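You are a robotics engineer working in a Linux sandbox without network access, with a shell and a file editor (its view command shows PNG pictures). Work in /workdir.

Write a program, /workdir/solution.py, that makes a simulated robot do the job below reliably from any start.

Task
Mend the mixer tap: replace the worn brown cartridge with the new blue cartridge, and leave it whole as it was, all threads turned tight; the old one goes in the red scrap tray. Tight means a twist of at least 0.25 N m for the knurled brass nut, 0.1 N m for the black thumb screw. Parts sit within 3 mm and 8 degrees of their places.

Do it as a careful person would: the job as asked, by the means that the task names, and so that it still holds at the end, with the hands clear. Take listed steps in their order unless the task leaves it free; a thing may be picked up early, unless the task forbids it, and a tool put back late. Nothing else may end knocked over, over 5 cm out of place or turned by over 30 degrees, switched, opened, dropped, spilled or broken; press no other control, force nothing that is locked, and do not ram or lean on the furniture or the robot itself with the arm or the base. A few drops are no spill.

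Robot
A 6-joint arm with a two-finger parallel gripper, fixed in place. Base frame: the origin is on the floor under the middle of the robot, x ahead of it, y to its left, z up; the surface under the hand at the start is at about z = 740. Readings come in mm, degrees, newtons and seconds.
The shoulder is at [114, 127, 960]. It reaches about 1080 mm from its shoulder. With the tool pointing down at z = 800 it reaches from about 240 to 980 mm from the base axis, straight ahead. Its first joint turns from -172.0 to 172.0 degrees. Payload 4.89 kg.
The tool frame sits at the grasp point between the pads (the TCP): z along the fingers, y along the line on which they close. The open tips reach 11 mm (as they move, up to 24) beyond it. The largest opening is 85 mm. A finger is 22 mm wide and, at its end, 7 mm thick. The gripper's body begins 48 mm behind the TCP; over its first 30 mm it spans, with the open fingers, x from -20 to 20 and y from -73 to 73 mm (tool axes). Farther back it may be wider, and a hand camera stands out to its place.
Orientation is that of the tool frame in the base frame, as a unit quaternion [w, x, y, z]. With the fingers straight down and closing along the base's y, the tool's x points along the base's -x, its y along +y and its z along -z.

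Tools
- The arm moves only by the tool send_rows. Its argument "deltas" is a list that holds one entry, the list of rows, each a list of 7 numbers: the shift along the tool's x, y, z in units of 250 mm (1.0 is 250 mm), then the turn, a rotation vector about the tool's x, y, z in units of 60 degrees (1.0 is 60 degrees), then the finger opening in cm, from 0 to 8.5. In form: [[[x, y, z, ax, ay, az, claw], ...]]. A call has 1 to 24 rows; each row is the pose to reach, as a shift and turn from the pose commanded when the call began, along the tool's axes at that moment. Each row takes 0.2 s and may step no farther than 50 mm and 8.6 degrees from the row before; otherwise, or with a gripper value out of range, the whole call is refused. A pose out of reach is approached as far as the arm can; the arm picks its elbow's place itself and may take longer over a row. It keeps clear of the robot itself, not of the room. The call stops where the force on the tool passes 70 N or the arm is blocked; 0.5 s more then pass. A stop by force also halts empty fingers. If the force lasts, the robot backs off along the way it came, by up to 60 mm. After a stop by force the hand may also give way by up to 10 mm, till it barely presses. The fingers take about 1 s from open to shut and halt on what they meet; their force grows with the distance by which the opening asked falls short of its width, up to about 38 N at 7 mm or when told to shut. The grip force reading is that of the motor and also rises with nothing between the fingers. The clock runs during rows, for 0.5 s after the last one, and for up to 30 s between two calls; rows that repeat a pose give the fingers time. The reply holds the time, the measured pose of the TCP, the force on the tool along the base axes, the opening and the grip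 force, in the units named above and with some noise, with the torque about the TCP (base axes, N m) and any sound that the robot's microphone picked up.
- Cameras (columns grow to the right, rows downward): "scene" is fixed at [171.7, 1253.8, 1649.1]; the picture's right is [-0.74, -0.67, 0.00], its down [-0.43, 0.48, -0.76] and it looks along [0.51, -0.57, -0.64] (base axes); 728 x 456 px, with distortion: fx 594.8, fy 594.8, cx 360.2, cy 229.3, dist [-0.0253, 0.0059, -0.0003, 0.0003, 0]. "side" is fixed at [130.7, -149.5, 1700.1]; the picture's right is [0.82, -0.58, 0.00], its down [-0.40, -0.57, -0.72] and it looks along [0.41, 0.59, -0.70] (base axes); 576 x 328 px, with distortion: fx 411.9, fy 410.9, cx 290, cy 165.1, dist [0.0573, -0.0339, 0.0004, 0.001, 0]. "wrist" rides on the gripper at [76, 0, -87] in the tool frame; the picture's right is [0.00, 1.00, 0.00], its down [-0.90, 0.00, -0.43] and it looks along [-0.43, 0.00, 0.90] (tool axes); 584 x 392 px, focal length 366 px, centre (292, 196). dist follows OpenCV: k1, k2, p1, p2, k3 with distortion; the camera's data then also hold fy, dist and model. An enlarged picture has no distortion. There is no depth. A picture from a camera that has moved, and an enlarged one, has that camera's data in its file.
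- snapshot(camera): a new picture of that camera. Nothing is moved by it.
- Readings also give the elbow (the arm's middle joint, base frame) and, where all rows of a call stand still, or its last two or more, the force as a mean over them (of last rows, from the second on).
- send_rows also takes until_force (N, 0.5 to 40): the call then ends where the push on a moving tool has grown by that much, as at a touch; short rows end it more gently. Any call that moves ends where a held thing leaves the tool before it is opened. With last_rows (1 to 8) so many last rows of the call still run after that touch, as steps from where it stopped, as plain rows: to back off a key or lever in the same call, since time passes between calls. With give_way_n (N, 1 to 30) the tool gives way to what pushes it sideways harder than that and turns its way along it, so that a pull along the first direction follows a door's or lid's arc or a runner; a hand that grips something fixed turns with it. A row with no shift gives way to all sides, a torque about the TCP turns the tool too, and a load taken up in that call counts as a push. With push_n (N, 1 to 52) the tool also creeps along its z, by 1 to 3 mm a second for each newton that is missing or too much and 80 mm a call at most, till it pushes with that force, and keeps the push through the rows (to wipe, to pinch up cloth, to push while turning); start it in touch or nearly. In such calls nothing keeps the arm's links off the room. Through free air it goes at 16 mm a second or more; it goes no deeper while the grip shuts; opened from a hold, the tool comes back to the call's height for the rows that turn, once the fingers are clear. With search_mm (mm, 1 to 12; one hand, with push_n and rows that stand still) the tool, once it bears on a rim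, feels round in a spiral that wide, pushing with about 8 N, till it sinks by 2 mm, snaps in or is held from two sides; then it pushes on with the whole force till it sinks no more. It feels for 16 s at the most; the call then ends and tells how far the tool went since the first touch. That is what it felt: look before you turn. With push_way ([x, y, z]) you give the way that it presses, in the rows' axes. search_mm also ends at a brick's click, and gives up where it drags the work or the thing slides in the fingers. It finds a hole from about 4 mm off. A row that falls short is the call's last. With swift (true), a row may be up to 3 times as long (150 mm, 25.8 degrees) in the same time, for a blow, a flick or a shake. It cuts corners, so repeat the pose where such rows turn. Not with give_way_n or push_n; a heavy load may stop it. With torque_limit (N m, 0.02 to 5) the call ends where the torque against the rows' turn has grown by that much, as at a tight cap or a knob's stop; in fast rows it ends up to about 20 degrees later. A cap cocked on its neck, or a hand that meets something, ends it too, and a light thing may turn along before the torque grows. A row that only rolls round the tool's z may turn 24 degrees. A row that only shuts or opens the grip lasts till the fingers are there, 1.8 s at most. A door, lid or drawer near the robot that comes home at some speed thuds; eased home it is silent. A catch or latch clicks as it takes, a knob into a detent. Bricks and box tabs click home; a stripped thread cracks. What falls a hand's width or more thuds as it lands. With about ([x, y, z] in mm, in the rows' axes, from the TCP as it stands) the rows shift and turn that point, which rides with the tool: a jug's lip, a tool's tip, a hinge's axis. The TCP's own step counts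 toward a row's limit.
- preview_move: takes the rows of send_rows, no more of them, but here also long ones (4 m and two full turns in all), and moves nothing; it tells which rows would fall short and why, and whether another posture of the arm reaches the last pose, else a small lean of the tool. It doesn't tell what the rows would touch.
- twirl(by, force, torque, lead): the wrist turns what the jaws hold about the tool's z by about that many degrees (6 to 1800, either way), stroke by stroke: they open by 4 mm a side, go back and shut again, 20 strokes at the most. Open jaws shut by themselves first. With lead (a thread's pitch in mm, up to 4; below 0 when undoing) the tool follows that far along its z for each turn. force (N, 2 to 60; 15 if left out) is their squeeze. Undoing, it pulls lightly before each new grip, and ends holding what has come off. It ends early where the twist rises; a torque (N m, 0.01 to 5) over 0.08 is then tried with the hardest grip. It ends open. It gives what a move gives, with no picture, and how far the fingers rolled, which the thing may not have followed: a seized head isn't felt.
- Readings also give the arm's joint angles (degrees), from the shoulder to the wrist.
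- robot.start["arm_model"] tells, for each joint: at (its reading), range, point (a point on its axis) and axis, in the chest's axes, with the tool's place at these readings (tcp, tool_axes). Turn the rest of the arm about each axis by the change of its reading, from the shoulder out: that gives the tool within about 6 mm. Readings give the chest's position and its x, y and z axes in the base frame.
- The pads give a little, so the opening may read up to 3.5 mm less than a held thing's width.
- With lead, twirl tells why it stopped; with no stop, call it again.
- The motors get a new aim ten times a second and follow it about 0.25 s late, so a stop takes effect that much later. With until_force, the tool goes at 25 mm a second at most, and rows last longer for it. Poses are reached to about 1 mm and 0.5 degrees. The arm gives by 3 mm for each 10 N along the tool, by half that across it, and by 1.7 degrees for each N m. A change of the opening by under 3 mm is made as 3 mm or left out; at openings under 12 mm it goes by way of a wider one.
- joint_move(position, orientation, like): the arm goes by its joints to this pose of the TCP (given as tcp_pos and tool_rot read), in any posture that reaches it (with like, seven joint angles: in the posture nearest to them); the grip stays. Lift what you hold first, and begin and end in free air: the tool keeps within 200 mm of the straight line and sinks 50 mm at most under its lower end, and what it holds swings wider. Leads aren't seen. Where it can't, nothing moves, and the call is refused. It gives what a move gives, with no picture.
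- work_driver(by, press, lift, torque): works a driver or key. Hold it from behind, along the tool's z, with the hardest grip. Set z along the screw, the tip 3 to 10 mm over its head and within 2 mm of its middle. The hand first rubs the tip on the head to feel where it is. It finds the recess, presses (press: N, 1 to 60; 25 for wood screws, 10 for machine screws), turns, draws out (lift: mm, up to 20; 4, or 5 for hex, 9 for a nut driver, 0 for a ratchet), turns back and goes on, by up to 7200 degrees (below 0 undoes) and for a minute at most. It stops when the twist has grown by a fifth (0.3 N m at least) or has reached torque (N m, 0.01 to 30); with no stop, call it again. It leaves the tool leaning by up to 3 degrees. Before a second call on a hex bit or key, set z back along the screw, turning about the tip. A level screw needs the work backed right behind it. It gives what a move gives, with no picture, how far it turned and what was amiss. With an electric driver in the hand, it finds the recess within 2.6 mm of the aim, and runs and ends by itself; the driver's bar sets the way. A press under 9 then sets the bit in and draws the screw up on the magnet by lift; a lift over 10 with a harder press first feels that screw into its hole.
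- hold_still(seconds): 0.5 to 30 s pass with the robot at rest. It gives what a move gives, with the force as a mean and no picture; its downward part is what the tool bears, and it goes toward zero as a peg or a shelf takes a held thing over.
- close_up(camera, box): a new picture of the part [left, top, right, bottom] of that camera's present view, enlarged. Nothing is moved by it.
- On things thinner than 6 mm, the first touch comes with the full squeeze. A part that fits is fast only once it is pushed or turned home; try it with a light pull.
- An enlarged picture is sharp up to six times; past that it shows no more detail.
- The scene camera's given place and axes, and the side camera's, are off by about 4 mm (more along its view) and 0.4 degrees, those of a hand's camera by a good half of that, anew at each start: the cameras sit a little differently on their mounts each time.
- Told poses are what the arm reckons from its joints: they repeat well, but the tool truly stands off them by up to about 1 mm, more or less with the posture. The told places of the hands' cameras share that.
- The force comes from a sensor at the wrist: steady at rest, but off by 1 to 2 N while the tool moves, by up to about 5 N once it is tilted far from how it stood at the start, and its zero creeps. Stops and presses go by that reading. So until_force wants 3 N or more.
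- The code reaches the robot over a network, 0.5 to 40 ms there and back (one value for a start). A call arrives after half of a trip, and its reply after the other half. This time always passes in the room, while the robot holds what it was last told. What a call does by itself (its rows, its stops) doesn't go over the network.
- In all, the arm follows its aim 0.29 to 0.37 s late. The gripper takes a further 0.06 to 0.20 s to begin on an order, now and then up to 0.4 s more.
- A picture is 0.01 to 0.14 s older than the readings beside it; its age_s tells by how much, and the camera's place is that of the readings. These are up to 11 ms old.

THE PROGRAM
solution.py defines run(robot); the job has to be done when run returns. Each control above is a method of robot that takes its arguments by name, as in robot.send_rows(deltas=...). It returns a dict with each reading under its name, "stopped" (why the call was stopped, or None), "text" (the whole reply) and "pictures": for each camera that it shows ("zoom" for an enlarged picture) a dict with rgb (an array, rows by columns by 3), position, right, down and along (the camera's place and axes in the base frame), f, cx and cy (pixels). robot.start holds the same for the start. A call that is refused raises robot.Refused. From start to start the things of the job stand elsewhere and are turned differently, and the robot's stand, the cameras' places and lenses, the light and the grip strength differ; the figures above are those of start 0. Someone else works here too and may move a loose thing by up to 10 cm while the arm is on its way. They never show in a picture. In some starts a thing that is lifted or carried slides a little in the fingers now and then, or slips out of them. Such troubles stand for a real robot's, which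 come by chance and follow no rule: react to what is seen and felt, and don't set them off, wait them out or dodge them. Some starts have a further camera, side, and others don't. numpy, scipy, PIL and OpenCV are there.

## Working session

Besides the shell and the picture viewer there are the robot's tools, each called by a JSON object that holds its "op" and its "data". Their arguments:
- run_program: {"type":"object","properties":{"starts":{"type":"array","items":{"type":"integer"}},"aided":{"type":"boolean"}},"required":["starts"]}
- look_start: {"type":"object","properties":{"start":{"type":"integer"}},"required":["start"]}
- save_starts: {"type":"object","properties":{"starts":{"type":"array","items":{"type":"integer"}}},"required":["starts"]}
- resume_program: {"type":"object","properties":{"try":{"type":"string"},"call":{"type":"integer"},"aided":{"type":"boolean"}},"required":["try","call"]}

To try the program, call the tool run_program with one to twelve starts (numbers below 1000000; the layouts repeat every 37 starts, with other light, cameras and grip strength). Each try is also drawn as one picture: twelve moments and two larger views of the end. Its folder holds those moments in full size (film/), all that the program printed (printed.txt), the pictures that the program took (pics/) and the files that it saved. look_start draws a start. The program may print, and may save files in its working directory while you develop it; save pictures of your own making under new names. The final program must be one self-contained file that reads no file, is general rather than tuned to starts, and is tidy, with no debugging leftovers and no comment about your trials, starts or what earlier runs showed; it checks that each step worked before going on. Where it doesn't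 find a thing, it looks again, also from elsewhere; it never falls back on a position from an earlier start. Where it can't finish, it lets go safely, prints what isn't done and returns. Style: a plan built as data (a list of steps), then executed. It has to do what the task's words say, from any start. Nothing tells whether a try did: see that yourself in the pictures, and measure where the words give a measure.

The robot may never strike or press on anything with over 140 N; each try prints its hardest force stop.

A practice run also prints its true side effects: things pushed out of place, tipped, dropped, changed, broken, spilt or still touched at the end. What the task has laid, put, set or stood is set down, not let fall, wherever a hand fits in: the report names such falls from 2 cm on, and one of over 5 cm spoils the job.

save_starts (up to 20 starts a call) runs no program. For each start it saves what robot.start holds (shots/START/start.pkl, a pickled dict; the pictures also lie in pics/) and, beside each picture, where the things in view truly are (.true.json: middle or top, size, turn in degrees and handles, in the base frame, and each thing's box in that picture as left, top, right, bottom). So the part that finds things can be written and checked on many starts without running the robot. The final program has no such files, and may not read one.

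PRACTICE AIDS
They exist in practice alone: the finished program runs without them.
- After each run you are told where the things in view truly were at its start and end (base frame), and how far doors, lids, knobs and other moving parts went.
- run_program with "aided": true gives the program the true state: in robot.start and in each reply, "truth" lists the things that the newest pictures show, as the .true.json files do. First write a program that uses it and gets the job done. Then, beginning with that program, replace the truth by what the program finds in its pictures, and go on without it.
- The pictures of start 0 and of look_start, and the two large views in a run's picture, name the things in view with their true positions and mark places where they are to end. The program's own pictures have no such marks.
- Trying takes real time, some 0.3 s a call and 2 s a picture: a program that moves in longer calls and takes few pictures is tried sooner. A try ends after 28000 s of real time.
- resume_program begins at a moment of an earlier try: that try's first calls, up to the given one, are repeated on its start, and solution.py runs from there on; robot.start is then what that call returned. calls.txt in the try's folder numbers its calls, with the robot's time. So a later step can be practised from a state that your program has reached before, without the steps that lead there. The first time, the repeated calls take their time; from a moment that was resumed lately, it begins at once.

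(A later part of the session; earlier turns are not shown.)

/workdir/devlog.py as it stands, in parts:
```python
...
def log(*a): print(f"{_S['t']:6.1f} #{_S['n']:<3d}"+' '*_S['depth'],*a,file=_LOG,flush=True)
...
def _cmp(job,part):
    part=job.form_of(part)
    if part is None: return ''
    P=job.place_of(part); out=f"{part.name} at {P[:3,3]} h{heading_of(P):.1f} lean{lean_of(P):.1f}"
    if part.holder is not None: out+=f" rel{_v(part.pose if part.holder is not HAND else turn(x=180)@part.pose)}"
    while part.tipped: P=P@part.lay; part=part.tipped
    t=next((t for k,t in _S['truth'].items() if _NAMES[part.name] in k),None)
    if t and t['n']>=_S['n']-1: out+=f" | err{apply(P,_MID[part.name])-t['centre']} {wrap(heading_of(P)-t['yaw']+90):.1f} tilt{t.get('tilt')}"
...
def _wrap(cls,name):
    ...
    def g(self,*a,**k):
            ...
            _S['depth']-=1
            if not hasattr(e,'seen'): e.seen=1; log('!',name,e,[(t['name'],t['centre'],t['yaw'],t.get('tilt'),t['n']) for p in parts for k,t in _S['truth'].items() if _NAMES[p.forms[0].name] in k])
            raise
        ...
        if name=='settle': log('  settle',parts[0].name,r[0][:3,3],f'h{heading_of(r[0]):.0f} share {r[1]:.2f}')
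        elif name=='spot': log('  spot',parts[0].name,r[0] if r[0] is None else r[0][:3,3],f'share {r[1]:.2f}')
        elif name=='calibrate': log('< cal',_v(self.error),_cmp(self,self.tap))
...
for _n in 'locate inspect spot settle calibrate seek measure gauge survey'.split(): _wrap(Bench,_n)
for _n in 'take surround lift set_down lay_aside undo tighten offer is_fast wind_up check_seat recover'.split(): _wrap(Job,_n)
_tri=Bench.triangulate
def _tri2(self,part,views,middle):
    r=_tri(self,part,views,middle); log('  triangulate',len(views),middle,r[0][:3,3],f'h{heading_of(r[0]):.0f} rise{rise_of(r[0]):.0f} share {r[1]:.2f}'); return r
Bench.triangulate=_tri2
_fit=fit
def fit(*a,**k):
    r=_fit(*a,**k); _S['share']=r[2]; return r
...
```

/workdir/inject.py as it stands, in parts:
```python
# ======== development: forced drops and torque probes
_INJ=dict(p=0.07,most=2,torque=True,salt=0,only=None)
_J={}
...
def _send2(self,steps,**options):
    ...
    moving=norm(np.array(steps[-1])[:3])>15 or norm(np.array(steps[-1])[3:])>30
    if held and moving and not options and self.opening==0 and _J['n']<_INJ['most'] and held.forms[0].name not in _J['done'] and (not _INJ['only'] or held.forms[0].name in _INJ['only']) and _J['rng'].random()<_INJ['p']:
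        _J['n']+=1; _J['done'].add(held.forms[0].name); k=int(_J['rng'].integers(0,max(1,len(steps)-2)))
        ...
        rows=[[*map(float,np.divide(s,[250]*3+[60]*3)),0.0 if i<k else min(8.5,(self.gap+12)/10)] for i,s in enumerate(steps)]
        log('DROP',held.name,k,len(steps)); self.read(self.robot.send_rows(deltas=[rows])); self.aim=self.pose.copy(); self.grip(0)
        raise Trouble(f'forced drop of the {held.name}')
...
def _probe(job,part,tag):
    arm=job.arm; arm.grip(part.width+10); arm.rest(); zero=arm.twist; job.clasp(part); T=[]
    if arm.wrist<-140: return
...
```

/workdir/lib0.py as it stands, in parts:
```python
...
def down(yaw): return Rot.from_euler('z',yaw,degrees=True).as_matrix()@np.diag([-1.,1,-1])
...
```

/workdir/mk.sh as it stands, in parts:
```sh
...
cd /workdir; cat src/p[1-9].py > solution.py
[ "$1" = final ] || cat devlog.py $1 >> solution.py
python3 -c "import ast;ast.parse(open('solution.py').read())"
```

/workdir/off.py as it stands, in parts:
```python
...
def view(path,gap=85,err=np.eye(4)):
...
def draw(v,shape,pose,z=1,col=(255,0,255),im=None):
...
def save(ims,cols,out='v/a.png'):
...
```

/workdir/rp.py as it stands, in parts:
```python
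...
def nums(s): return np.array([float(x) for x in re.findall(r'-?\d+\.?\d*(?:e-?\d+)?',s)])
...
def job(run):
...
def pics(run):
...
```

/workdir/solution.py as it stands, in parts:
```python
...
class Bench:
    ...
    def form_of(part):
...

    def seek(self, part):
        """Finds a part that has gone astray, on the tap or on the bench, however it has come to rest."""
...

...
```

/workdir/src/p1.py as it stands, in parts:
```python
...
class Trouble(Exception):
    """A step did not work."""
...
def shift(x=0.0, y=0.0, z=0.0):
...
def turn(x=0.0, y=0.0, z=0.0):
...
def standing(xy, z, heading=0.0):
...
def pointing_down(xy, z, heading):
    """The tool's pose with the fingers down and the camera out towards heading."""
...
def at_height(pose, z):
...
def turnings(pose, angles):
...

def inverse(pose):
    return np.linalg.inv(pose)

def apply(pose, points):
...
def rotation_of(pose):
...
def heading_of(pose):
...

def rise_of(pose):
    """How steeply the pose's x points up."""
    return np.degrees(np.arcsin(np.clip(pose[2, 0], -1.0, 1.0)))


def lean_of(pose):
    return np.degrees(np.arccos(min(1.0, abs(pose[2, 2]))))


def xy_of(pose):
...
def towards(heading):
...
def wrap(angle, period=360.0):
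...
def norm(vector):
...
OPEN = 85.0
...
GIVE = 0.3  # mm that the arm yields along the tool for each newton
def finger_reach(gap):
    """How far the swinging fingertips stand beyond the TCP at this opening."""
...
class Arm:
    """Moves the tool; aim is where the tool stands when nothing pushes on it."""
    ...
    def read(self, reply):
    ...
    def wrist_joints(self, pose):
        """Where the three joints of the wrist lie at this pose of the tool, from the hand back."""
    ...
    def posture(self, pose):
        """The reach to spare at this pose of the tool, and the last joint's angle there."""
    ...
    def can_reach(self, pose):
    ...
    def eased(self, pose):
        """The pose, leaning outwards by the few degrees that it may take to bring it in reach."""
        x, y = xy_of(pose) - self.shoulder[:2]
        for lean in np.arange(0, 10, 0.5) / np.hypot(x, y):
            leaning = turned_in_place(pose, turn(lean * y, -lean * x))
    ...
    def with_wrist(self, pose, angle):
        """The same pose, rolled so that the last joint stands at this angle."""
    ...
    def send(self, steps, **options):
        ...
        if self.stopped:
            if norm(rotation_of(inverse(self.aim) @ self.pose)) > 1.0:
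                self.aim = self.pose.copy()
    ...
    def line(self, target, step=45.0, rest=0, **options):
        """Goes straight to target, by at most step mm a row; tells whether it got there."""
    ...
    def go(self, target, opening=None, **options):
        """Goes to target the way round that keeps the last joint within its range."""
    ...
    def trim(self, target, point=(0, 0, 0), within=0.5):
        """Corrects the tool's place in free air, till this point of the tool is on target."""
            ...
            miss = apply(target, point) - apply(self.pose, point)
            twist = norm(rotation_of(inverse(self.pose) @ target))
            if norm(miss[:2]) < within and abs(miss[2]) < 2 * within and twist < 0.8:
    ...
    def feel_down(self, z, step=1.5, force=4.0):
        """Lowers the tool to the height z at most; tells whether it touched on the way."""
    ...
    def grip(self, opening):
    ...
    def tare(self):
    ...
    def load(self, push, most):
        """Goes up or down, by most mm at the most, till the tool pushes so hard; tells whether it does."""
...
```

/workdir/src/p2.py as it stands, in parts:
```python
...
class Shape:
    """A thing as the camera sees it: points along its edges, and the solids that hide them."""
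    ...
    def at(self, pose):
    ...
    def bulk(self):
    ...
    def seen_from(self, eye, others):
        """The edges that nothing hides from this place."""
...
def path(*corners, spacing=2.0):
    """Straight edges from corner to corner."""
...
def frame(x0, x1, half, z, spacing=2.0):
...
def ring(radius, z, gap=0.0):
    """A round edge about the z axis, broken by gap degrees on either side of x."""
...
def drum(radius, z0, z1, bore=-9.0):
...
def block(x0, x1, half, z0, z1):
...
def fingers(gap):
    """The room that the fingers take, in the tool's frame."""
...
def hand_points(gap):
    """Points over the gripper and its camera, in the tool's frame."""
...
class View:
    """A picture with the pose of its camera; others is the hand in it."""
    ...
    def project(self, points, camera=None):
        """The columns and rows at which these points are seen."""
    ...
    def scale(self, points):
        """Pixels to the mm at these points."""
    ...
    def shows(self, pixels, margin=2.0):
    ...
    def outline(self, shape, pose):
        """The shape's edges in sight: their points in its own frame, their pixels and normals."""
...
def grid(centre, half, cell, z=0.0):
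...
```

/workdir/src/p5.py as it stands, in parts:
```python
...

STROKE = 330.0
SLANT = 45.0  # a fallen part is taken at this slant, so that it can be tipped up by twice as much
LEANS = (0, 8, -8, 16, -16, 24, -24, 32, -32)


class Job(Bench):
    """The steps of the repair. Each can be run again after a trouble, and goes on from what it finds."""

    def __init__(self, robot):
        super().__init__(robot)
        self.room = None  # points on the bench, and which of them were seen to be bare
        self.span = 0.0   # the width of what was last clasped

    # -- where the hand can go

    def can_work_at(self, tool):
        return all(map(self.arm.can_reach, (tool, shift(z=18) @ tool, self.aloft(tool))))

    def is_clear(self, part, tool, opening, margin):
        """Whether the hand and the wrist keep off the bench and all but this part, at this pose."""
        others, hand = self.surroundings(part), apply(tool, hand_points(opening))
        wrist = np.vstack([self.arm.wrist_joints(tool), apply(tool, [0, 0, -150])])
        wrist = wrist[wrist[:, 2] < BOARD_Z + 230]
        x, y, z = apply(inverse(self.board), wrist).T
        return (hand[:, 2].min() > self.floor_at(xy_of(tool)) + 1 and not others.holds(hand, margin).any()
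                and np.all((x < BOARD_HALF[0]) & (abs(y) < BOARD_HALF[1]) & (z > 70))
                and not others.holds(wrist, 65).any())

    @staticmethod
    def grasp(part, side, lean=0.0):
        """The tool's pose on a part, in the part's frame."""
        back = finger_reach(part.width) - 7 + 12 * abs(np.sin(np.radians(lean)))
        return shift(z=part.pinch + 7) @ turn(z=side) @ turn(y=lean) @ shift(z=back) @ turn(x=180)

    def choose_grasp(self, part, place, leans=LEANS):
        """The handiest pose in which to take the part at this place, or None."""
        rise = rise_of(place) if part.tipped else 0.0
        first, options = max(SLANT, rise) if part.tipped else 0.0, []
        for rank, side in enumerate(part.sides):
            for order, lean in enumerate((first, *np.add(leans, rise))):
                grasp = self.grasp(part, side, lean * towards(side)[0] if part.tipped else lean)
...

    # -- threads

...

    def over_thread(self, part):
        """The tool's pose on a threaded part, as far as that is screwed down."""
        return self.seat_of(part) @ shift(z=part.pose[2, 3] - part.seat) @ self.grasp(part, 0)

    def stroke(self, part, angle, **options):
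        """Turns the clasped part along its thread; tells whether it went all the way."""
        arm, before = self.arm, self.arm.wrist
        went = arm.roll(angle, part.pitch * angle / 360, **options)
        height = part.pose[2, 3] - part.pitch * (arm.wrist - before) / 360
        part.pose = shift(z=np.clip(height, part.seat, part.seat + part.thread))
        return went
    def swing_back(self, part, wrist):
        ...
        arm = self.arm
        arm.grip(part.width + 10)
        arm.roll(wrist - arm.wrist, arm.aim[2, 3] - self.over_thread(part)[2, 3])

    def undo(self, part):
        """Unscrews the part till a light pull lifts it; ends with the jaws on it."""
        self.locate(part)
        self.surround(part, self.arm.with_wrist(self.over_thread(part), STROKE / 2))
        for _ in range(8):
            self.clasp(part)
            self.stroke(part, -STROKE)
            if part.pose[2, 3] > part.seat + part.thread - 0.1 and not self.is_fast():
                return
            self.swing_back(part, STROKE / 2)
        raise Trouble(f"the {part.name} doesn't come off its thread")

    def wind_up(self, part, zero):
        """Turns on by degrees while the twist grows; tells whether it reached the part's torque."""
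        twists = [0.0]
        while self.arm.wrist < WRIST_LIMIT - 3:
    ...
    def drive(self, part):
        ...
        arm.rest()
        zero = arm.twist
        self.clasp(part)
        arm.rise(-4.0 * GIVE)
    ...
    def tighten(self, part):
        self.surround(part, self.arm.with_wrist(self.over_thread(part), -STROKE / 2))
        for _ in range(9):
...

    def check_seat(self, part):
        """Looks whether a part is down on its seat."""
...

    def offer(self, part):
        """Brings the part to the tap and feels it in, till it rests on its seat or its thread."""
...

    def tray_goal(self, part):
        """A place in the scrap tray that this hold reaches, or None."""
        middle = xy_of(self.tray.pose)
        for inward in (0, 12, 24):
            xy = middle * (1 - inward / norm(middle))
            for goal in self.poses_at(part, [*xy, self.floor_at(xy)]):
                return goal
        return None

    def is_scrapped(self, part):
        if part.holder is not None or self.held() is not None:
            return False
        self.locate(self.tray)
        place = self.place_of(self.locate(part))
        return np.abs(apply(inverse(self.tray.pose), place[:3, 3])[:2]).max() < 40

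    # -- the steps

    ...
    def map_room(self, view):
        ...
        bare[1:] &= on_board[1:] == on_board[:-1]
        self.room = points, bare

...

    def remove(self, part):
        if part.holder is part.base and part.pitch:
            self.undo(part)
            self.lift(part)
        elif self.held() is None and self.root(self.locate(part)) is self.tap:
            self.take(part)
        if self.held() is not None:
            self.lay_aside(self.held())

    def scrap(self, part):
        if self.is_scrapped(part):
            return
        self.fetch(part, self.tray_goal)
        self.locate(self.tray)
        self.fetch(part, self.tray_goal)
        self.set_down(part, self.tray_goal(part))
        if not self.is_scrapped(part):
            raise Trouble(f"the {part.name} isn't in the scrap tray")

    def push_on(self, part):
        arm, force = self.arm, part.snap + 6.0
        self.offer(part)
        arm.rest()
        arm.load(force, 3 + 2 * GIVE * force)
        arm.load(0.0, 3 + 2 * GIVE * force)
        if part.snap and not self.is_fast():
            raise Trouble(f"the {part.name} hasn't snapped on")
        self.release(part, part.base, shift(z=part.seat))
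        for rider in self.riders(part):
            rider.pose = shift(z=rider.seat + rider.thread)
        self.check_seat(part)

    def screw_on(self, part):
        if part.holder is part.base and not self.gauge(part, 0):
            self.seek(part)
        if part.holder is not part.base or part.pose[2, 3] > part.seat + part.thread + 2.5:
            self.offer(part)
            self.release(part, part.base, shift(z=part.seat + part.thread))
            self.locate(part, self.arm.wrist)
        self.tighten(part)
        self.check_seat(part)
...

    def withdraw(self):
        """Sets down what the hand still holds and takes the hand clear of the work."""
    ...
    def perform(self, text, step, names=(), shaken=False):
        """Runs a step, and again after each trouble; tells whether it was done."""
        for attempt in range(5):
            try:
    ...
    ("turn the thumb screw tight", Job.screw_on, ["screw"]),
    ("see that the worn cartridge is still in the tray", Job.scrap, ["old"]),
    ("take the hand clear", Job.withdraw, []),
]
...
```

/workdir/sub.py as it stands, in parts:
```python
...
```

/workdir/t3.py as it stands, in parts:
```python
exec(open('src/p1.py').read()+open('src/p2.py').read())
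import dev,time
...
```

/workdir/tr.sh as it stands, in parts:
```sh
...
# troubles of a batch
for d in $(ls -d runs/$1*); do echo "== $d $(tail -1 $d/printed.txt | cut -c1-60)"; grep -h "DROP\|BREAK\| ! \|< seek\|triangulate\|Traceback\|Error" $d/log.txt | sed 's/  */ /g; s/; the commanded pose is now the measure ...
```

```bash
cd /workdir; grep -h BREAK runs/023_*/log.txt | sed 's/np.float64//g; s/[()]//g; s/  */ /g' | awk '{k=$4" "$5; v=($5=="thumb")?$7:$6; a[k]=a[k]" "v} END{for(k in a)print k,a[k]}'; grep -h BREAK runs/023_start24/log.txt | sed 's/np.float64//g; s/[()]//g; s/  */ /g'; for s in 20 21 23 25 26 27 29 33; do echo "== $s"; grep -h "DROP\| ! \|< seek\|triangulate\|Traceback" runs/023_start$s/log.txt | sed 's/  */ /g; s/; the commanded pose is now the measured one//; s/rel\[[^]]*\]//' | cut -c1-150 | head -8; done
```

```text
end thumb  0.24 0.18
start nut  0.14 0.16 0.15 0.07 0.15 0.11 0.14 0.14
end nut  0.28 0.35 0.39 0.42
start thumb  0.08 0.06 0.05 0.07 0.07 0.08 0.07 0.08 0.05 0.06
 67.0 #43 BREAK start thumb screw 0.07 [0.07, 0.06, 0.05, 0.05, 0.05, 0.05, 0.04, 0.04, 0.04, 0.03, 0.02, 0.03, 0.02, 0.03]
 226.8 #144 BREAK start nut 0.15 [0.15, 0.04, 0.01, -0.03, 0.06, 0.0, 0.06, 0.0, -0.04, 0.03, 0.01, -0.03, 0.04, -0.01]
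 646.7 #380 BREAK end nut 0.35 [0.31, 0.35, 0.29, 0.27, 0.22, 0.17, 0.1, 0.13, 0.06, 0.07, 0.05, 0.09, 0.08, 0.06]
 926.8 #571 BREAK end thumb screw 0.24 [0.24, 0.2, 0.21, 0.24, 0.21, 0.22, 0.18, 0.17, 0.15, 0.14, 0.14, 0.14, 0.14, 0.14]
== 20
 354.1 #236 DROP new cartridge 0 4
 357.8 #238 ! offer forced drop of the new cartridge [('blue cartridge', [816.0, 516.0, 762.0], 98.0, 90, 238)]
 383.0 #260 triangulate 3 [834.59 420.64 862. ] [829.15 420.54 823.55] h175 rise55 share 0.00
 419.5 #272 triangulate 3 [827.28 525.61 761.5 ] [827.19 516.83 748.77] h-171 rise-0 share 0.62
 419.5 #272 < seek None s0.52 fallen new cartridge at [827.19 516.83 748.77] h-171.5 lean0.3 | err[ 0.25 -0.82 -2.29] 0.5 tilt90
 444.7 #279 ! take the hand can't get at the fallen new cartridge [('blue cartridge', [816.0, 516.0, 762.0], 98.0, 90, 279)]
 452.2 #286 ! take the hand can't get at the fallen new cartridge [('blue cartridge', [816.0, 516.0, 762.0], 98.0, 90, 286)]
 459.0 #293 ! take the hand can't get at the fallen new cartridge [('blue cartridge', [816.0, 516.0, 762.0], 98.0, 90, 293)]
== 21
 184.4 #112 DROP cover 1 6
 188.6 #114 ! lay_aside forced drop of the cover [('chrome cover', [993.0, 197.0, 764.0], -32.0, 90, 114)]
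 211.0 #128 < seek None s0.53 cover at [808.65 472.71 822.43] h173.6 lean1.8  | err[-183.95 273.32 76.42] -66.4 tilt90
 235.7 #143 ! take the cover isn't between the fingers [('chrome cover', [993.0, 199.0, 764.0], -30.0, 90, 143)]
 259.1 #157 ! take the cover isn't between the fingers [('chrome cover', [993.0, 199.0, 764.0], -30.0, 90, 157)]
 286.3 #175 ! take the cover isn't between the fingers [('chrome cover', [993.0, 199.0, 764.0], -30.0, 90, 175)]
 329.9 #203 ! take the cover isn't between the fingers [('chrome cover', [993.0, 199.0, 764.0], -30.0, 90, 203)]
== 23
 257.5 #162 DROP nut 0 6
 261.0 #164 ! lift forced drop of the nut [('knurled brass nut', [655.0, 507.0, 847.0], 162.0, 0, 164)]
 268.1 #172 < seek None s0.95 nut at [655.24 506.95 834.88] h-172.0 lean0.7  | err[0.39 0.03 1.38] 116.0 tilt0
 553.3 #380 DROP cover 0 4
 559.2 #382 ! offer forced drop of the cover [('chrome cover', [767.0, 601.0, 767.0], -79.0, 0, 382)]
 570.2 #393 < seek None s0.56 cover at [655.44 508.32 815.47] h-161.9 lean4.4  | err[-112.31 -93.85 66.42] 7.1 tilt0
 587.6 #402 ! take the cover isn't between the fingers [('chrome cover', [767.0, 601.0, 767.0], -79.0, 0, 402)]
 606.6 #413 ! take the cover isn't between the fingers [('chrome cover', [767.0, 601.0, 767.0], -79.0, 0, 413)]
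== 25
 399.3 #265 ! locate the arm was stopped in row 8: the held thing left the tool [('mixer tap', [703.0, 503.0, 794.0], -105.0, 0, 265)]
 417.1 #278 triangulate 3 [791.5 482.88 762.5 ] [785.55 463.4 773.58] h-84 rise90 share 0.73
 417.1 #278 < seek None s0.45 nut at [783.24 484.33 761.5 ] h0.0 lean0.0 | err[ 1.24 0.33 -2. ] 105.0 tilt0
 463.4 #293 DROP nut 1 7
 467.5 #295 ! locate forced drop of the nut [('mixer tap', [703.0, 503.0, 794.0], -105.0, 0, 295)]
 485.5 #308 triangulate 3 [782.88 481.77 775. ] [768.91 465.1 773.52] h-126 rise90 share 0.75
 485.5 #308 < seek None s0.55 nut at [781.41 482.07 761.5 ] h0.0 lean0.0 | err[ 1.41 1.07 -2. ] 136.0 tilt0
 524.2 #316 ! surround the nut is no longer where it was [('knurled brass nut', [780.0, 481.0, 777.0], -46.0, 0, 316)]
== 26
 344.4 #222 DROP new cartridge 0 4
 348.2 #224 ! offer forced drop of the new cartridge [('blue cartridge', [830.0, 579.0, 761.0], 36.0, 90, 224)]
 373.1 #246 triangulate 3 [785.57 429.61 862. ] [769.62 437.74 847. ] h-33 rise-55 share 0.00
 410.3 #258 triangulate 3 [824.71 587.57 761.5 ] [821.67 584.8 748.64] h172 rise60 share 0.39
 447.1 #269 triangulate 3 [824.56 587.52 761.5 ] [826.11 587.46 747.9 ] h-56 rise4 share 0.84
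 447.1 #269 < seek None s0.45 fallen new cartridge at [826.11 587.46 747.9 ] h-56.0 lean4.0 | err[ 1.82 -0.01 -1.36] -2.0 tilt90
 550.4 #335 DROP lever 0 5
 554.5 #337 ! set_down forced drop of the lever [('tap lever', [755.0, 518.0, 757.0], -79.0, 16, 337)]
== 27
 269.3 #173 DROP nut 2 8
 273.1 #175 ! set_down forced drop of the nut [('knurled brass nut', [844.0, 325.0, 763.0], -30.0, 0, 175)]
 297.7 #190 triangulate 3 [844.09 324.32 762.5 ] [860.76 311.4 759.07] h-38 rise90 share 0.82
 297.7 #190 < seek None s0.40 nut at [844.1 324.25 749. ] h0.0 lean0.0 | err[ 0.1 -0.75 -0.5 ] 120.0 tilt0
 393.5 #243 DROP new cartridge 0 5
 396.3 #245 ! locate forced drop of the new cartridge [('mixer tap', [722.0, 519.0, 794.0], -78.0, 0, 245)]
 415.3 #259 triangulate 3 [738.82 402.05 761.5 ] [740.99 404.8 748.55] h6 rise-53 share 0.58
 415.3 #259 < seek None s0.56 fallen new cartridge at [740.99 404.8 748.55] h5.6 lean53.0 | err[ 28.32 7.3 -16.61] -17.4 tilt90
== 29
 141.0 #87 DROP lever 1 7
 145.2 #89 ! lay_aside forced drop of the lever [('tap lever', [838.0, 298.0, 769.0], 97.0, 170, 89)]
 219.7 #123 ! seek the lever is nowhere to be seen [('tap lever', [838.0, 298.0, 769.0], 97.0, 170, 123)]
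 225.8 #128 < seek None s0.52 lever at [830.65 366.11 861.32] h153.8 lean1.6  | err[-39.82 83.9 107.77] 146.8 tilt170
 261.4 #140 ! take the lever isn't between the fingers [('tap lever', [838.0, 298.0, 769.0], 97.0, 170, 140)]
 285.7 #154 ! take the lever isn't between the fingers [('tap lever', [838.0, 298.0, 769.0], 97.0, 170, 154)]
 313.5 #172 ! take the lever isn't between the fingers [('tap lever', [838.0, 298.0, 769.0], 97.0, 170, 172)]
== 33
 176.8 #113 DROP cover 0 5
 180.3 #115 ! set_down forced drop of the cover [('chrome cover', [855.0, 323.0, 781.0], 158.0, 180, 115)]
 198.9 #129 triangulate 3 [855.06 323.08 779.5 ] [830.77 325.67 786.27] h-7 rise-89 share 0.80
 198.9 #129 < seek None s0.80 upturned cover at [854.84 322.87 763.51] h-6.6 lean0.6 | err[-0.34 -0.11 0.51] 105.4 tilt180
 551.3 #368 ! take the hand can't get at the upturned cover [('chrome cover', [855.0, 323.0, 781.0], 158.0, 180, 368)]
 555.3 #372 ! take the hand can't get at the upturned cover [('chrome cover', [855.0, 323.0, 781.0], 158.0, 180, 372)]
 559.4 #376 ! take the hand can't get at the upturned cover [('chrome cover', [855.0, 323.0, 781.0], 158.0, 180, 376)]
 563.5 #380 ! take the hand can't get at the upturned cover [('chrome cover', [855.0, 323.0, 781.0], 158.0, 180, 380)]
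```

```bash
cd /workdir && cat > e.py <<'E'
exec(open('rp.py').read())
ims=[]
for s,n in ((20,272),(27,259),(26,269),(25,308),(33,129),(27,190)):
    run=f'runs/023_start{s}'; P=pics(run); j,L=job(run)
    ns=[k for k in sorted(P) if k<=n and 'zoom' not in P[k]][-3:]
    m=re.search(r'#%d +triangulate 3 \[([^\]]*)\]'%n,L); mid=nums(m[1])
    for k in ns[:2]:
        v=view(P[k],85,j.error); c=v.project(mid); x,y=int(np.clip(c[0]-75,0,584-150)),int(np.clip(c[1]-75,0,392-150))
        ims.append(cv2.resize(v.data['rgb'][y:y+150,x:x+150],None,fx=2,fy=2,interpolation=cv2.INTER_CUBIC))
save(ims,4)
E
python3 e.py; grep -A12 "> surround nut" runs/023_start25/log.txt | tail -14 | sed 's/  */ /g' | cut -c1-150; grep "TRUTH mixer" runs/023_start23/log.txt | sed 's/  */ /g'; grep "< measure True.* tap" runs/023_start23/log.txt | awk '{print $2,$11,$12}' | tr '\n' ' '
```

```text
--
 550.3 #332 > surround nut
 553.7 #333 .5 [0.0, 0.0, 0.0, 0.0, 0.0, -107.3, 55.5] p[782.0, 482.0, 930.7] j-107.4 F[-0.8, 0.5, 0.1] T0.0 g56.1
 555.1 #334 .4 [2.3, -0.6, -0.0, -1.2, -7.9, -17.8, 55.5] p[784.7, 480.5, 930.5] j-127.3 F[-0.7, 0.5, 0.3] T0.0 g56.1
 556.6 #335 .4 [15.5, -0.0, 110.4, 0.0, 0.0, -0.0, 55.5] p[783.7, 481.2, 819.2] j-127.2 F[-1.1, 0.3, 0.8] T-0.01 g56.1
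 556.6 #335 > measure nut
 556.6 #336 .close_up {'camera': 'wrist', 'box': [174, 133, 416, 295]}
 556.6 #336 settle nut [779.65 482.51 761.5 ] h0 share 0.50
 556.6 #336 < measure False s0.50 nut at [781.82 481.87 761.5 ] h0.0 lean0.0 | err[ 1.82 0.87 -2. ] 136.0 tilt0
 556.6 #336 ! surround the nut is no longer where it was [('knurled brass nut', [780.0, 481.0, 777.0], -46.0, 0, 336)]
 556.6 #336 > recover
 557.8 #337 .2 [0.0, 0.0, 0.0, 0.0, 0.0, 0.0, 55.5] p[783.7, 481.2, 818.9] j-127.2 F[-0.72, 0.24, 0.48] T0.01 g56.1
 563.1 #338 .23 [-15.5, 0.0, -110.4, -0.0, -0.0, -0.0, 55.5] {'until_force': 22} p[784.3, 480.8, 930.2] j-127.2 F[-1.0, 0.1, 0.2] T-0.03 g56.1
 565.0 #339 .6 [0.0, 0.0, 0.0, 0.0, 0.0, 137.2, 55.5] p[784.4, 480.8, 930.5] j9.7 F[-1.0, 0.4, 0.4] T-0.02 g56.1
 293.6 #186 TRUTH mixer tap [625.0, 503.0, 794.0] #185 -> [625.0, 499.0, 794.0] -72.0 0
#20 749. ] #74 749. ] #77 749. ] #97 749. ] #100 749. ] #121 749. ] #171 749. ] #179 749. ] #206 749. ] #248 749. ] #268 749. ] #285 749. ] #295 749. ] #363 749. ] #380 749. ] #387 749. ] #392 749. ] #397 749. ] #408 749. ] #419 749. ] #431 749. ] 
```

View /workdir/v/a.png

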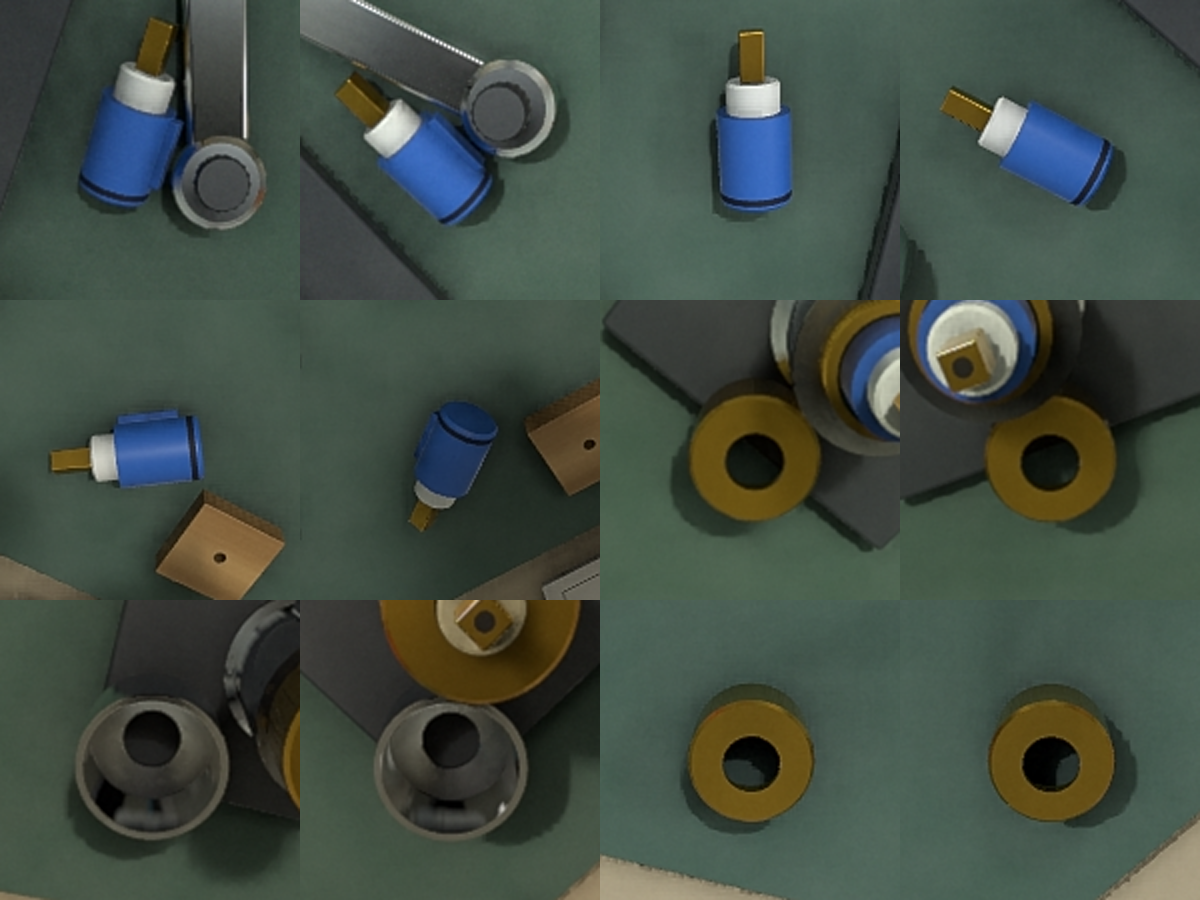

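```bash
cd /workdir && awk '$2=="#172"{f=1} f' runs/023_start23/log.txt | grep -v "settle\|close_up\|snapshot" | head -36 | sed 's/, 0\.0, 0\.0, 0\.0,/,0,0,0,/; s/  */ /g' | cut -c1-140; grep -h -B3 "left the tool;" runs/023_start2[457]/log.txt | grep "TRUTH\|stopped in" | grep -v " ! " | sed 's/  */ /g' | cut -c1-150
```

```text
 268.1 #172 < gauge True s0.95 nut at [655.24 506.95 834.88] h-172.0 lean0.7 rel[ 0.69 0.33 85.88 0.24 -0.67 0. ] | err[0.39 0.03 1.38] 116.
 268.1 #172 < seek None s0.95 nut at [655.24 506.95 834.88] h-172.0 lean0.7 rel[ 0.69 0.33 85.88 0.24 -0.67 0. ] | err[0.39 0.03 1.38] 116.0
 268.1 #172 > undo nut
 268.1 #172 > locate nut
 272.9 #173 .2 [-0.2, 0.1, 0.0, -0.0, 0.0, -0.0, 53.5] p[655.1, 506.9, 930.2] j-0.2 F[0.3, -0.4, -0.7] T-0.01 g53.2
 272.9 #174 > measure tap
 272.9 #175 < measure False s0.86 tap at [655.88 507.38 749. ] h-172.0 lean0.0 | err[1.47 0.23 0. ] 0.0 tilt0
 277.4 #176 .2 [0.0,0,0,0, 0.0, 40.2, 53.5] p[655.6, 507.2, 930.2] j40.1 F[0.3, -0.2, 0.1] T0.02 g53.2
 278.8 #177 .4 [0.0,0,0,0, 0.0, 19.8, 53.5] p[655.3, 507.4, 930.3] j59.8 F[0.3, -0.7, -0.3] T-0.02 g53.2
 278.8 #178 > measure tap
 278.8 #179 < measure True s0.71 tap at [655.84 507.29 749. ] h-171.6 lean0.0 | err[ 1.46 -0.03 0. ] 0.4 tilt0
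 278.8 #179 > surround nut
 283.2 #180 .4 [0.0,0,0,0, 0.0, 85.2, 55.5] p[655.4, 507.4, 930.2] j145.3 F[0.1, -0.3, 0.0] T0.0 g56.4
 284.7 #181 .4 [0.4, 0.6,0,0,0, 19.8, 55.5] p[656.5, 506.7, 930.2] j164.8 F[0.2, 0.2, 0.2] T0.01 g56.4
 285.7 #182 .2 [0.0, 0.0, 39.6, -0.0, 0.0, 0.0, 55.5] p[656.6, 507.0, 891.0] j164.7 F[0.6, -0.3, 0.2] T0.02 g56.4
 287.7 #183 .7 [-0.3, -0.7, 26.1, -0.0, -0.0, 0.0, 55.5] {'until_force': 4.0} p[656.0, 507.6, 864.8] j164.8 F[0.1, 0.0, 0.4] T0.01 g56.4
 288.8 #184 .2 [0.0,0,0,0, 0.0, 0.0, 55.5] p[656.0, 507.6, 865.1] j164.8 F[0.08, -0.03, 0.27] T0.01 g56.4
 290.2 #185 .1 [0.0,0,0,0, 0.0, 0.0, 0.0] p[656.0, 507.5, 865.2] j164.8 F[1.49, 1.08, 0.32] T0.01 g41.2
 293.6 #186 TRUTH mixer tap [625.0, 503.0, 794.0] #185 -> [625.0, 499.0, 794.0] -72.0 0
 293.6 #186 .14 [0.0, 0.0, -1.4, 0.0, 0.0, -330.0, 0.0] p[655.2, 508.5, 865.8] j-164.8 F[0.4, 3.7, 0.0] T-0.3 g41.6
 293.6 #186 > is_fast
 294.6 #187 .2 [0.0,0,0,0, 0.0, 0.0, 0.0] p[655.2, 508.5, 865.8] j-164.8 F[-0.75, 2.28, -0.07] T-0.22 g41.6
 295.9 #188 .3 [0.0, 0.0, -1.8, -0.0, 0.0, 0.0, 0.0] p[655.7, 507.8, 867.8] j-165.0 F[-0.33, 1.4, -1.72] T0.0 g41.6
 297.1 #189 .3 [0.0, 0.0, -1.2, -0.0, 0.0, 0.0, 0.0] p[655.5, 508.0, 868.7] j-165.0 F[0.04, 0.12, -0.7] T0.01 g41.6
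 298.1 #190 .2 [0.0, 0.0, 3.0, -0.0, 0.0, 0.0, 0.0] p[655.4, 508.4, 866.5] j-165.0 F[-0.3, 0.5, -0.3] T-0.01 g41.6
 298.1 #190 < is_fast False
 298.1 #190 > lift nut
 299.6 #191 TRUTH knurled brass nut [654.0, 508.0, 847.0] #190 -> [654.0, 508.0, 861.0] 172.0 1
 299.6 #191 .4 [0.0, 0.0, -14.0, -0.0, 0.0, 0.0, 0.0] {'until_force': 7} p[655.7, 507.6, 879.7] j-165.0 F[0.6, -0.4, -1.2] T-0.02 g41.6
 300.8 #192 TRUTH knurled brass nut [654.0, 508.0, 861.0] #191 -> [654.0, 508.0, 911.0] 172.0 1
 300.8 #192 .3 [0.0, 0.0, -49.8, -0.0, 0.0, 0.0, 0.0] p[655.7, 507.6, 930.0] j-165.0 F[0.1, -0.6, -1.5] T0.0 g41.6
 300.8 #192 > inspect nut
 300.8 #193 < inspect True s0.96 nut at [655.74 508.02 898.03] h-171.6 lean0.1 rel[ 0.27 0.31 -31.97 -0.55 0.17 172.85] | err[1.71 0.01 0.53
 300.8 #193 > lay_aside nut
 303.6 #194 .7 [0.0,0,0,0, 0.0, 145.0, 0.0] p[656.1, 507.5, 930.1] j-20.4 F[0.2, -0.1, -0.6] T0.03 g41.6
 305.3 #195 TRUTH knurled brass nut [656.0, 509.0, 911.0] #194 -> [805.0, 484.0, 910.0] 2.0 0
 408.8 #242 TRUTH blue cartridge [693.0, 230.0, 890.0] #241 -> [693.0, 232.0, 778.0] -93.0 0
 408.8 #242 .4 [0.0, 0.0, 0.0, 0.0, 0.0, 85.5, 0.0] p[694.3, 231.1, 930.0] j103.4 F[0.2, -0.1, -0.2] T-0.01 g0.0 heard: thud stopped in row 4: the hel
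 399.3 #265 TRUTH knurled brass nut [824.0, 239.0, 914.0] #264 -> [782.0, 484.0, 777.0] -15.0 0
 399.3 #265 .8 [52.0, 278.6, 0.0, 0.0, 0.0, -27.0, 0.0] p[771.7, 517.6, 930.5] j0.0 F[-0.7, 0.0, 0.2] T0.0 g16.0 stopped in row 8: the held thing left
 635.0 #404 TRUTH blue cartridge [867.0, 427.0, 891.0] #403 -> [839.0, 382.0, 761.0] -26.0 90
 635.0 #404 .7 [0.0, 0.0, 0.0, 0.0, 0.0, -159.2, 0.0] p[863.8, 425.8, 930.5] j-51.3 F[-0.4, 0.7, 1.0] T0.01 g0.0 heard: thud stopped in row 7: the hel
```

```bash
cd /workdir && cp -r src src_v4 && python3 - <<'E'
from sub import *
sub('src/p1.py','''def rise_of(pose):
    """How steeply the pose's x points up."""
    return np.degrees(np.arcsin(np.clip(pose[2, 0], -1.0, 1.0)))


def lean_of(pose):
    return np.degrees(np.arccos(min(1.0, abs(pose[2, 2]))))
''','''def tilt_of(pose):
    """The angle between the pose's z and straight up."""
    return np.degrees(np.arccos(np.clip(pose[2, 2], -1.0, 1.0)))


def angle_between(pose, other):
    return norm(rotation_of(inverse(pose) @ other))
''',
'np.arange(0, 10, 0.5) / np.hypot(x, y)','np.arange(0, 25, 0.5) / np.hypot(x, y)',
'if norm(rotation_of(inverse(self.aim) @ self.pose)) > 1.0:','if angle_between(self.aim, self.pose) > 1.0:',
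'twist = norm(rotation_of(inverse(self.pose) @ target))','twist = angle_between(self.pose, target)')
E
cat > src/p3.py <<'E'


# ------------------------------------------------------------------- parts

TABLE_Z = 740.0
BOARD_Z = 749.0
BOARD_HALF = np.array([130.0, 305.0])
TRAVEL_Z = 930.0
ANY_SIDE = tuple(range(0, 360, 30))
ANY_TURN = tuple(range(0, 360, 10))

# Tints against the board's green, each with its tolerance.
GREEN = ((0.0, 0.0), 0.09)
TAN = ((-0.285, -0.35), 0.09)
GREY = ((-0.18, -0.08), 0.12)
RED = ((-1.35, -1.3), 0.45)
BLUE = ((0.25, 0.9), 0.55)
BROWN = ((-0.42, -0.75), 0.25)
BRASS = ((-0.45, -1.5), 0.55)

# What a hold is good for: fitting the part, or else only standing it up, laying it on its side or moving it.
STRAIGHT, LEANING, STANDS_IT, LAYS_IT, MOVES_IT = range(5)


@dataclass
class Hold:
    """A way to grip a part."""
    pose: np.ndarray  # of the tool, in the part's frame
    width: float
    rank: int
    cost: float


def hold_at(centre, width, rank, cost=0.0, back=0.0):
    """The hold that comes down the z of centre, with the fingertips 7 mm past it, less back."""
    pose = centre @ shift(z=finger_reach(width) - 7 + back) @ turn(x=180)
    return Hold(pose, width, rank, cost + back + 70 * rank * (rank > LEANING))


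def working_holds(width, tips, sides=ANY_SIDE):
    """Holds from above, with the fingertips at this height; they lean where the reach is short."""
    return [hold_at(shift(z=tips + 7) @ turn(z=side) @ turn(y=lean), width, LEANING if lean else STRAIGHT,
                    cost=1.6 * abs(lean), back=12 * abs(towards(lean)[1]))
            for lean in (0, 8, -8, 16, -16, 24, -24, 32, -32) for side in sides]


def slanted_holds(centre, width, sides):
    """Holds at any slant about the line on which the jaws close."""
    return [hold_at(centre @ turn(z=side) @ turn(y=slant), width,
                    STANDS_IT + (abs(slant) > 45) + (abs(slant) > 135), back=back)
            for side in sides for slant in range(-180, 180, 15) for back in (0, 4, 8)[:2 + (slant % 90 == 45)]]


@dataclass(eq=False)
class Part:
    """A thing of the job."""
    name: str
    shape: Shape
    height: float
    paint: tuple
    turns: tuple = (0,)      # headings in which it looks different
    keyed: bool = False      # whether only a small lug tells its heading
    deck: Shape = None       # the part of it on which others can come to rest
    plain: Shape = None      # if it is round, its shape whatever its roll
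    holds: list = field(default_factory=list)
    rests: list = field(default_factory=lambda: [shift()])  # its poses on a level surface, the best first
    base: object = None      # the part on which it sits
    seat: float = 0.0        # height of its foot on that part
    entry: float = 0.0       # how far over its seat it begins to engage
    pitch: float = 0.0       # of its thread
    thread: float = 0.0      # how far over its seat the thread ends
    torque: float = 0.0      # N m to which it is tightened
    snap: float = 0.0        # N that snap it on or off
    holder: object = None    # the part or the hand that carries it
    pose: np.ndarray = None  # in the holder's frame, else in the base frame; None while it is lost
    fallen: bool = False     # whether it is out of its upright pose
    last: np.ndarray = None  # where it was lost


def make_round(part, plain, radius, middle, can_invert=True):
    """Adds the ways in which a round part comes to rest after a fall, and the holds on it there."""
    sides, half = range(0, 360, 15), part.height / 2
    part.plain = plain
    part.rests += [shift(x=half, z=radius) @ turn(y=-90), shift(z=part.height) @ turn(y=180)][:1 + can_invert]
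    part.holds += slanted_holds(shift(z=middle), 2 * radius, sides)
    part.holds += [hold_at(shift(z=half) @ turn(z=side) @ turn(y=90) @ turn(z=end), part.height, LAYS_IT, 20, back)
                   for side in sides for end in (90, -90) for back in (0, 4)]


def make_parts():
    """The tap with its parts fitted, the new cartridge and the scrap tray."""
    plate = block(-53, 76, 64.5, 0, 12.5) + frame(-53.4, 76.3, 64.8, 12.8, spacing=4)
    spout = block(20, 112, 13, -16, 1) + path((30, 13, 0), (111, 13, 0), (111, -13, 0), (30, -13, 0), spacing=5)
    shape = (plate + spout.at(shift(z=66) @ turn(y=-4.8))
             + ring(27.1, 17.9) + drum(26.5, 12, 17) + ring(24, 78) + drum(23.9, 17, 78)
             + ring(16.5, 90, 14) + ring(13.9, 90, 17) + drum(16.4, 78, 90, 14))
    tap = Part("tap", shape, 146, GREY, ANY_TURN, deck=block(-53, 76, 64.5, 0, 14.5))

    barrel = (ring(12.5, 1.3, 14) + ring(12.5, 32, 14) + drum(12.5, 0, 32)
              + ring(9.1, 32) + ring(9.1, 41) + drum(9.1, 32, 41))
    lug = (block(12, 15.4, 2.7, 8, 30.6)
           + path((12.4, 2.7, 30.6), (15.4, 2.7, 30.6), (15.4, -2.7, 30.6), (12.4, -2.7, 30.6), spacing=0.7)
           + path((15.4, 2.7, 30.6), (15.4, 2.7, 8), (15.4, -2.7, 8), (15.4, -2.7, 30.6), spacing=1.5))
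    stem = (block(-4, 4, 4, 42, 57.6) + ring(1.85, 58)
            + frame(-4, 4, 4, 42.5, spacing=1.3) + frame(-4, 4, 4, 57.6, spacing=1))
    old, new = (Part(name, barrel + lug + stem, 58, paint, ANY_TURN, keyed=True,
                     holds=working_holds(8, 44, (90, 270, 0, 180)), base=tap, seat=72, entry=18)
                for name, paint in (("worn cartridge", BROWN), ("new cartridge", BLUE)))
    for part in (old, new):
        make_round(part, barrel + ring(12.6, 5) + drum(4.5, 42, 57.6) + ring(4.6, 57.6), 12.5, 18, can_invert=False)

    shape = (ring(21, 0.5) + ring(17, 0) + ring(21, 25.3) + drum(20.9, 0, 25.3, 17)
             + ring(19.9, 27) + ring(9.7, 27) + drum(19.8, 24, 27, 9.7))
    nut = Part("nut", shape, 27, BRASS, holds=working_holds(41.5, 7.5),
               base=tap, seat=80, entry=10, pitch=1.5, thread=4.5, torque=0.37)
    make_round(nut, shape, 21, 11)

    shape = (ring(24, 0.5) + ring(22, 0) + drum(24, 0, 30, 22)
             + ring(22.6, 33.2) + ring(10.5, 36) + drum(22.5, 30, 33.2, 10.5))
    cover = Part("cover", shape, 36, GREY, holds=working_holds(48, 11.5, np.arange(22.5, 360, 45)),
                 base=tap, seat=78, entry=28, snap=22)
    make_round(cover, shape, 24, 14)

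    tail = block(10, 88, 9.8, -5, 0) + path((20, 9.7, 0), (88, 9.7, 0), (88, -9.7, 0), (20, -9.7, 0), spacing=3)
    slope = shift(z=15.6) @ turn(y=-7.8)
    shape = ring(15.8, 16.3, 40) + drum(15.8, 0, 16.3) + ring(12.9, 19.1, 40) + drum(12.9, 16, 19) + tail.at(slope)
    lever = Part("lever", shape, 31, GREY, ANY_TURN, holds=working_holds(32, 2.5, (0, 180)),
                 rests=[shift(z=4.4) @ turn(y=16)], base=tap, seat=115, entry=15)
    lever.holds += slanted_holds(shift(z=9), 32, (0, 180)) + slanted_holds(slope @ shift(45, 0, -2), 19.6, (0, 180))

    head = ring(8, 22) + drum(8.8, 10, 20.3) + drum(7.9, 20, 22)
    screw = Part("thumb screw", head, 22, GREY, holds=working_holds(18, 12.5), rests=[],
                 base=lever, seat=9, entry=9, pitch=0.8, thread=3.0, torque=0.19)
    make_round(screw, head + ring(8.8, 10) + ring(2, 0) + drum(2, 0, 10), 9, 14)

    wall = block(47, 50, 50, 0, 20.2) + path((50.3, -38, 20.3), (50.3, 38, 20.3), spacing=4)
    shape = sum((wall.at(turn(z=angle)) for angle in (0, 90, 180, 270)), Shape())
    tray = Part("scrap tray", shape, 22, RED, tuple(range(0, 90, 6)), deck=block(-47, 47, 47, 0, 4))

    for part in (old, nut, cover, lever, screw):
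        part.holder, part.pose = part.base, shift(z=part.seat)
    return dict(tap=tap, old=old, nut=nut, cover=cover, lever=lever, screw=screw, new=new, tray=tray)
E
cat > src/p4.py <<'E'


# ----------------------------------------------------------- what is where

HAND = "hand"
LIKELY = 0.5    # the share of a thing's edges that must be found where it is expected,
CERTAIN = 0.68  # and where it is only looked for


class Bench:
    """Keeps track of where the things are, by looking with the hand's camera."""

    def __init__(self, robot):
        self.robot = robot
        self.arm = Arm(robot)
        self.parts = make_parts()
        self.tap, self.tray = self.parts["tap"], self.parts["tray"]
        self.lens = View(robot.start["pictures"]["wrist"])
        self.mount = inverse(self.arm.pose) @ self.lens.told
        self.error = np.eye(4)  # how the camera truly sits against its told place
        self.board = None
        self.green = None

    # -- the record

    def place_of(self, part):
        if part.holder is None:
            return part.pose
        return (self.arm.pose if part.holder is HAND else self.place_of(part.holder)) @ part.pose

    def seat_of(self, part):
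        return self.place_of(part.base) @ shift(z=part.seat)

    @staticmethod
    def note(part, holder, pose, fallen=False):
        part.holder, part.pose, part.fallen = holder, pose, fallen

    def attach(self, part, holder, place):
        """Notes that the part is now carried by holder, at this place in the base frame."""
        part.holder, part.pose = holder, np.eye(4)
        part.pose = inverse(self.place_of(part)) @ place

    def forget(self, part):
        if part.pose is not None:
            part.last = xy_of(self.place_of(part))
        self.note(part, None, None)

    def root(self, part):
        """The loose or held thing that carries the part, or else the part itself."""
        return self.root(part.holder) if isinstance(part.holder, Part) else part

    def riders(self, holder):
        return [part for part in self.parts.values() if part.holder is holder and part.pose is not None]

    def held(self):
        return next(iter(self.riders(HAND)), None)

    def loose(self):
        return self.riders(None)

    @staticmethod
    def is_fitted(part):
        return part.holder is part.base and not part.fallen

    @staticmethod
    def body_of(part):
        return part.plain if part.fallen and part.plain else part.shape

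    @staticmethod
    def turns_of(part):
        return ANY_TURN if part.fallen else part.turns

    def shape_of(self, part, without=None):
        """The part with all that it carries, in its own frame."""
        carried = [rider for rider in self.riders(part) if rider is not without]
        return sum((self.shape_of(rider, without).at(rider.pose) for rider in carried), self.body_of(part))

    def surroundings(self, part=None):
        """All that stands on the bench but this part."""
        return sum((self.shape_of(each, part).at(each.pose) for each in self.loose() if each is not part), Shape())

    def in_the_way(self, part, tool):
        """What may hide the part from the camera, with the tool at this pose."""
        hand, held = fingers(self.arm.gap), self.held()
        if held not in (None, part):
            hand += self.shape_of(held).at(held.pose)
        return (hand.at(tool) + self.surroundings(part)).bulk()

    def floor_at(self, xy, part=None):
        """The height on which a part rests at this place."""
        for thing in self.loose():
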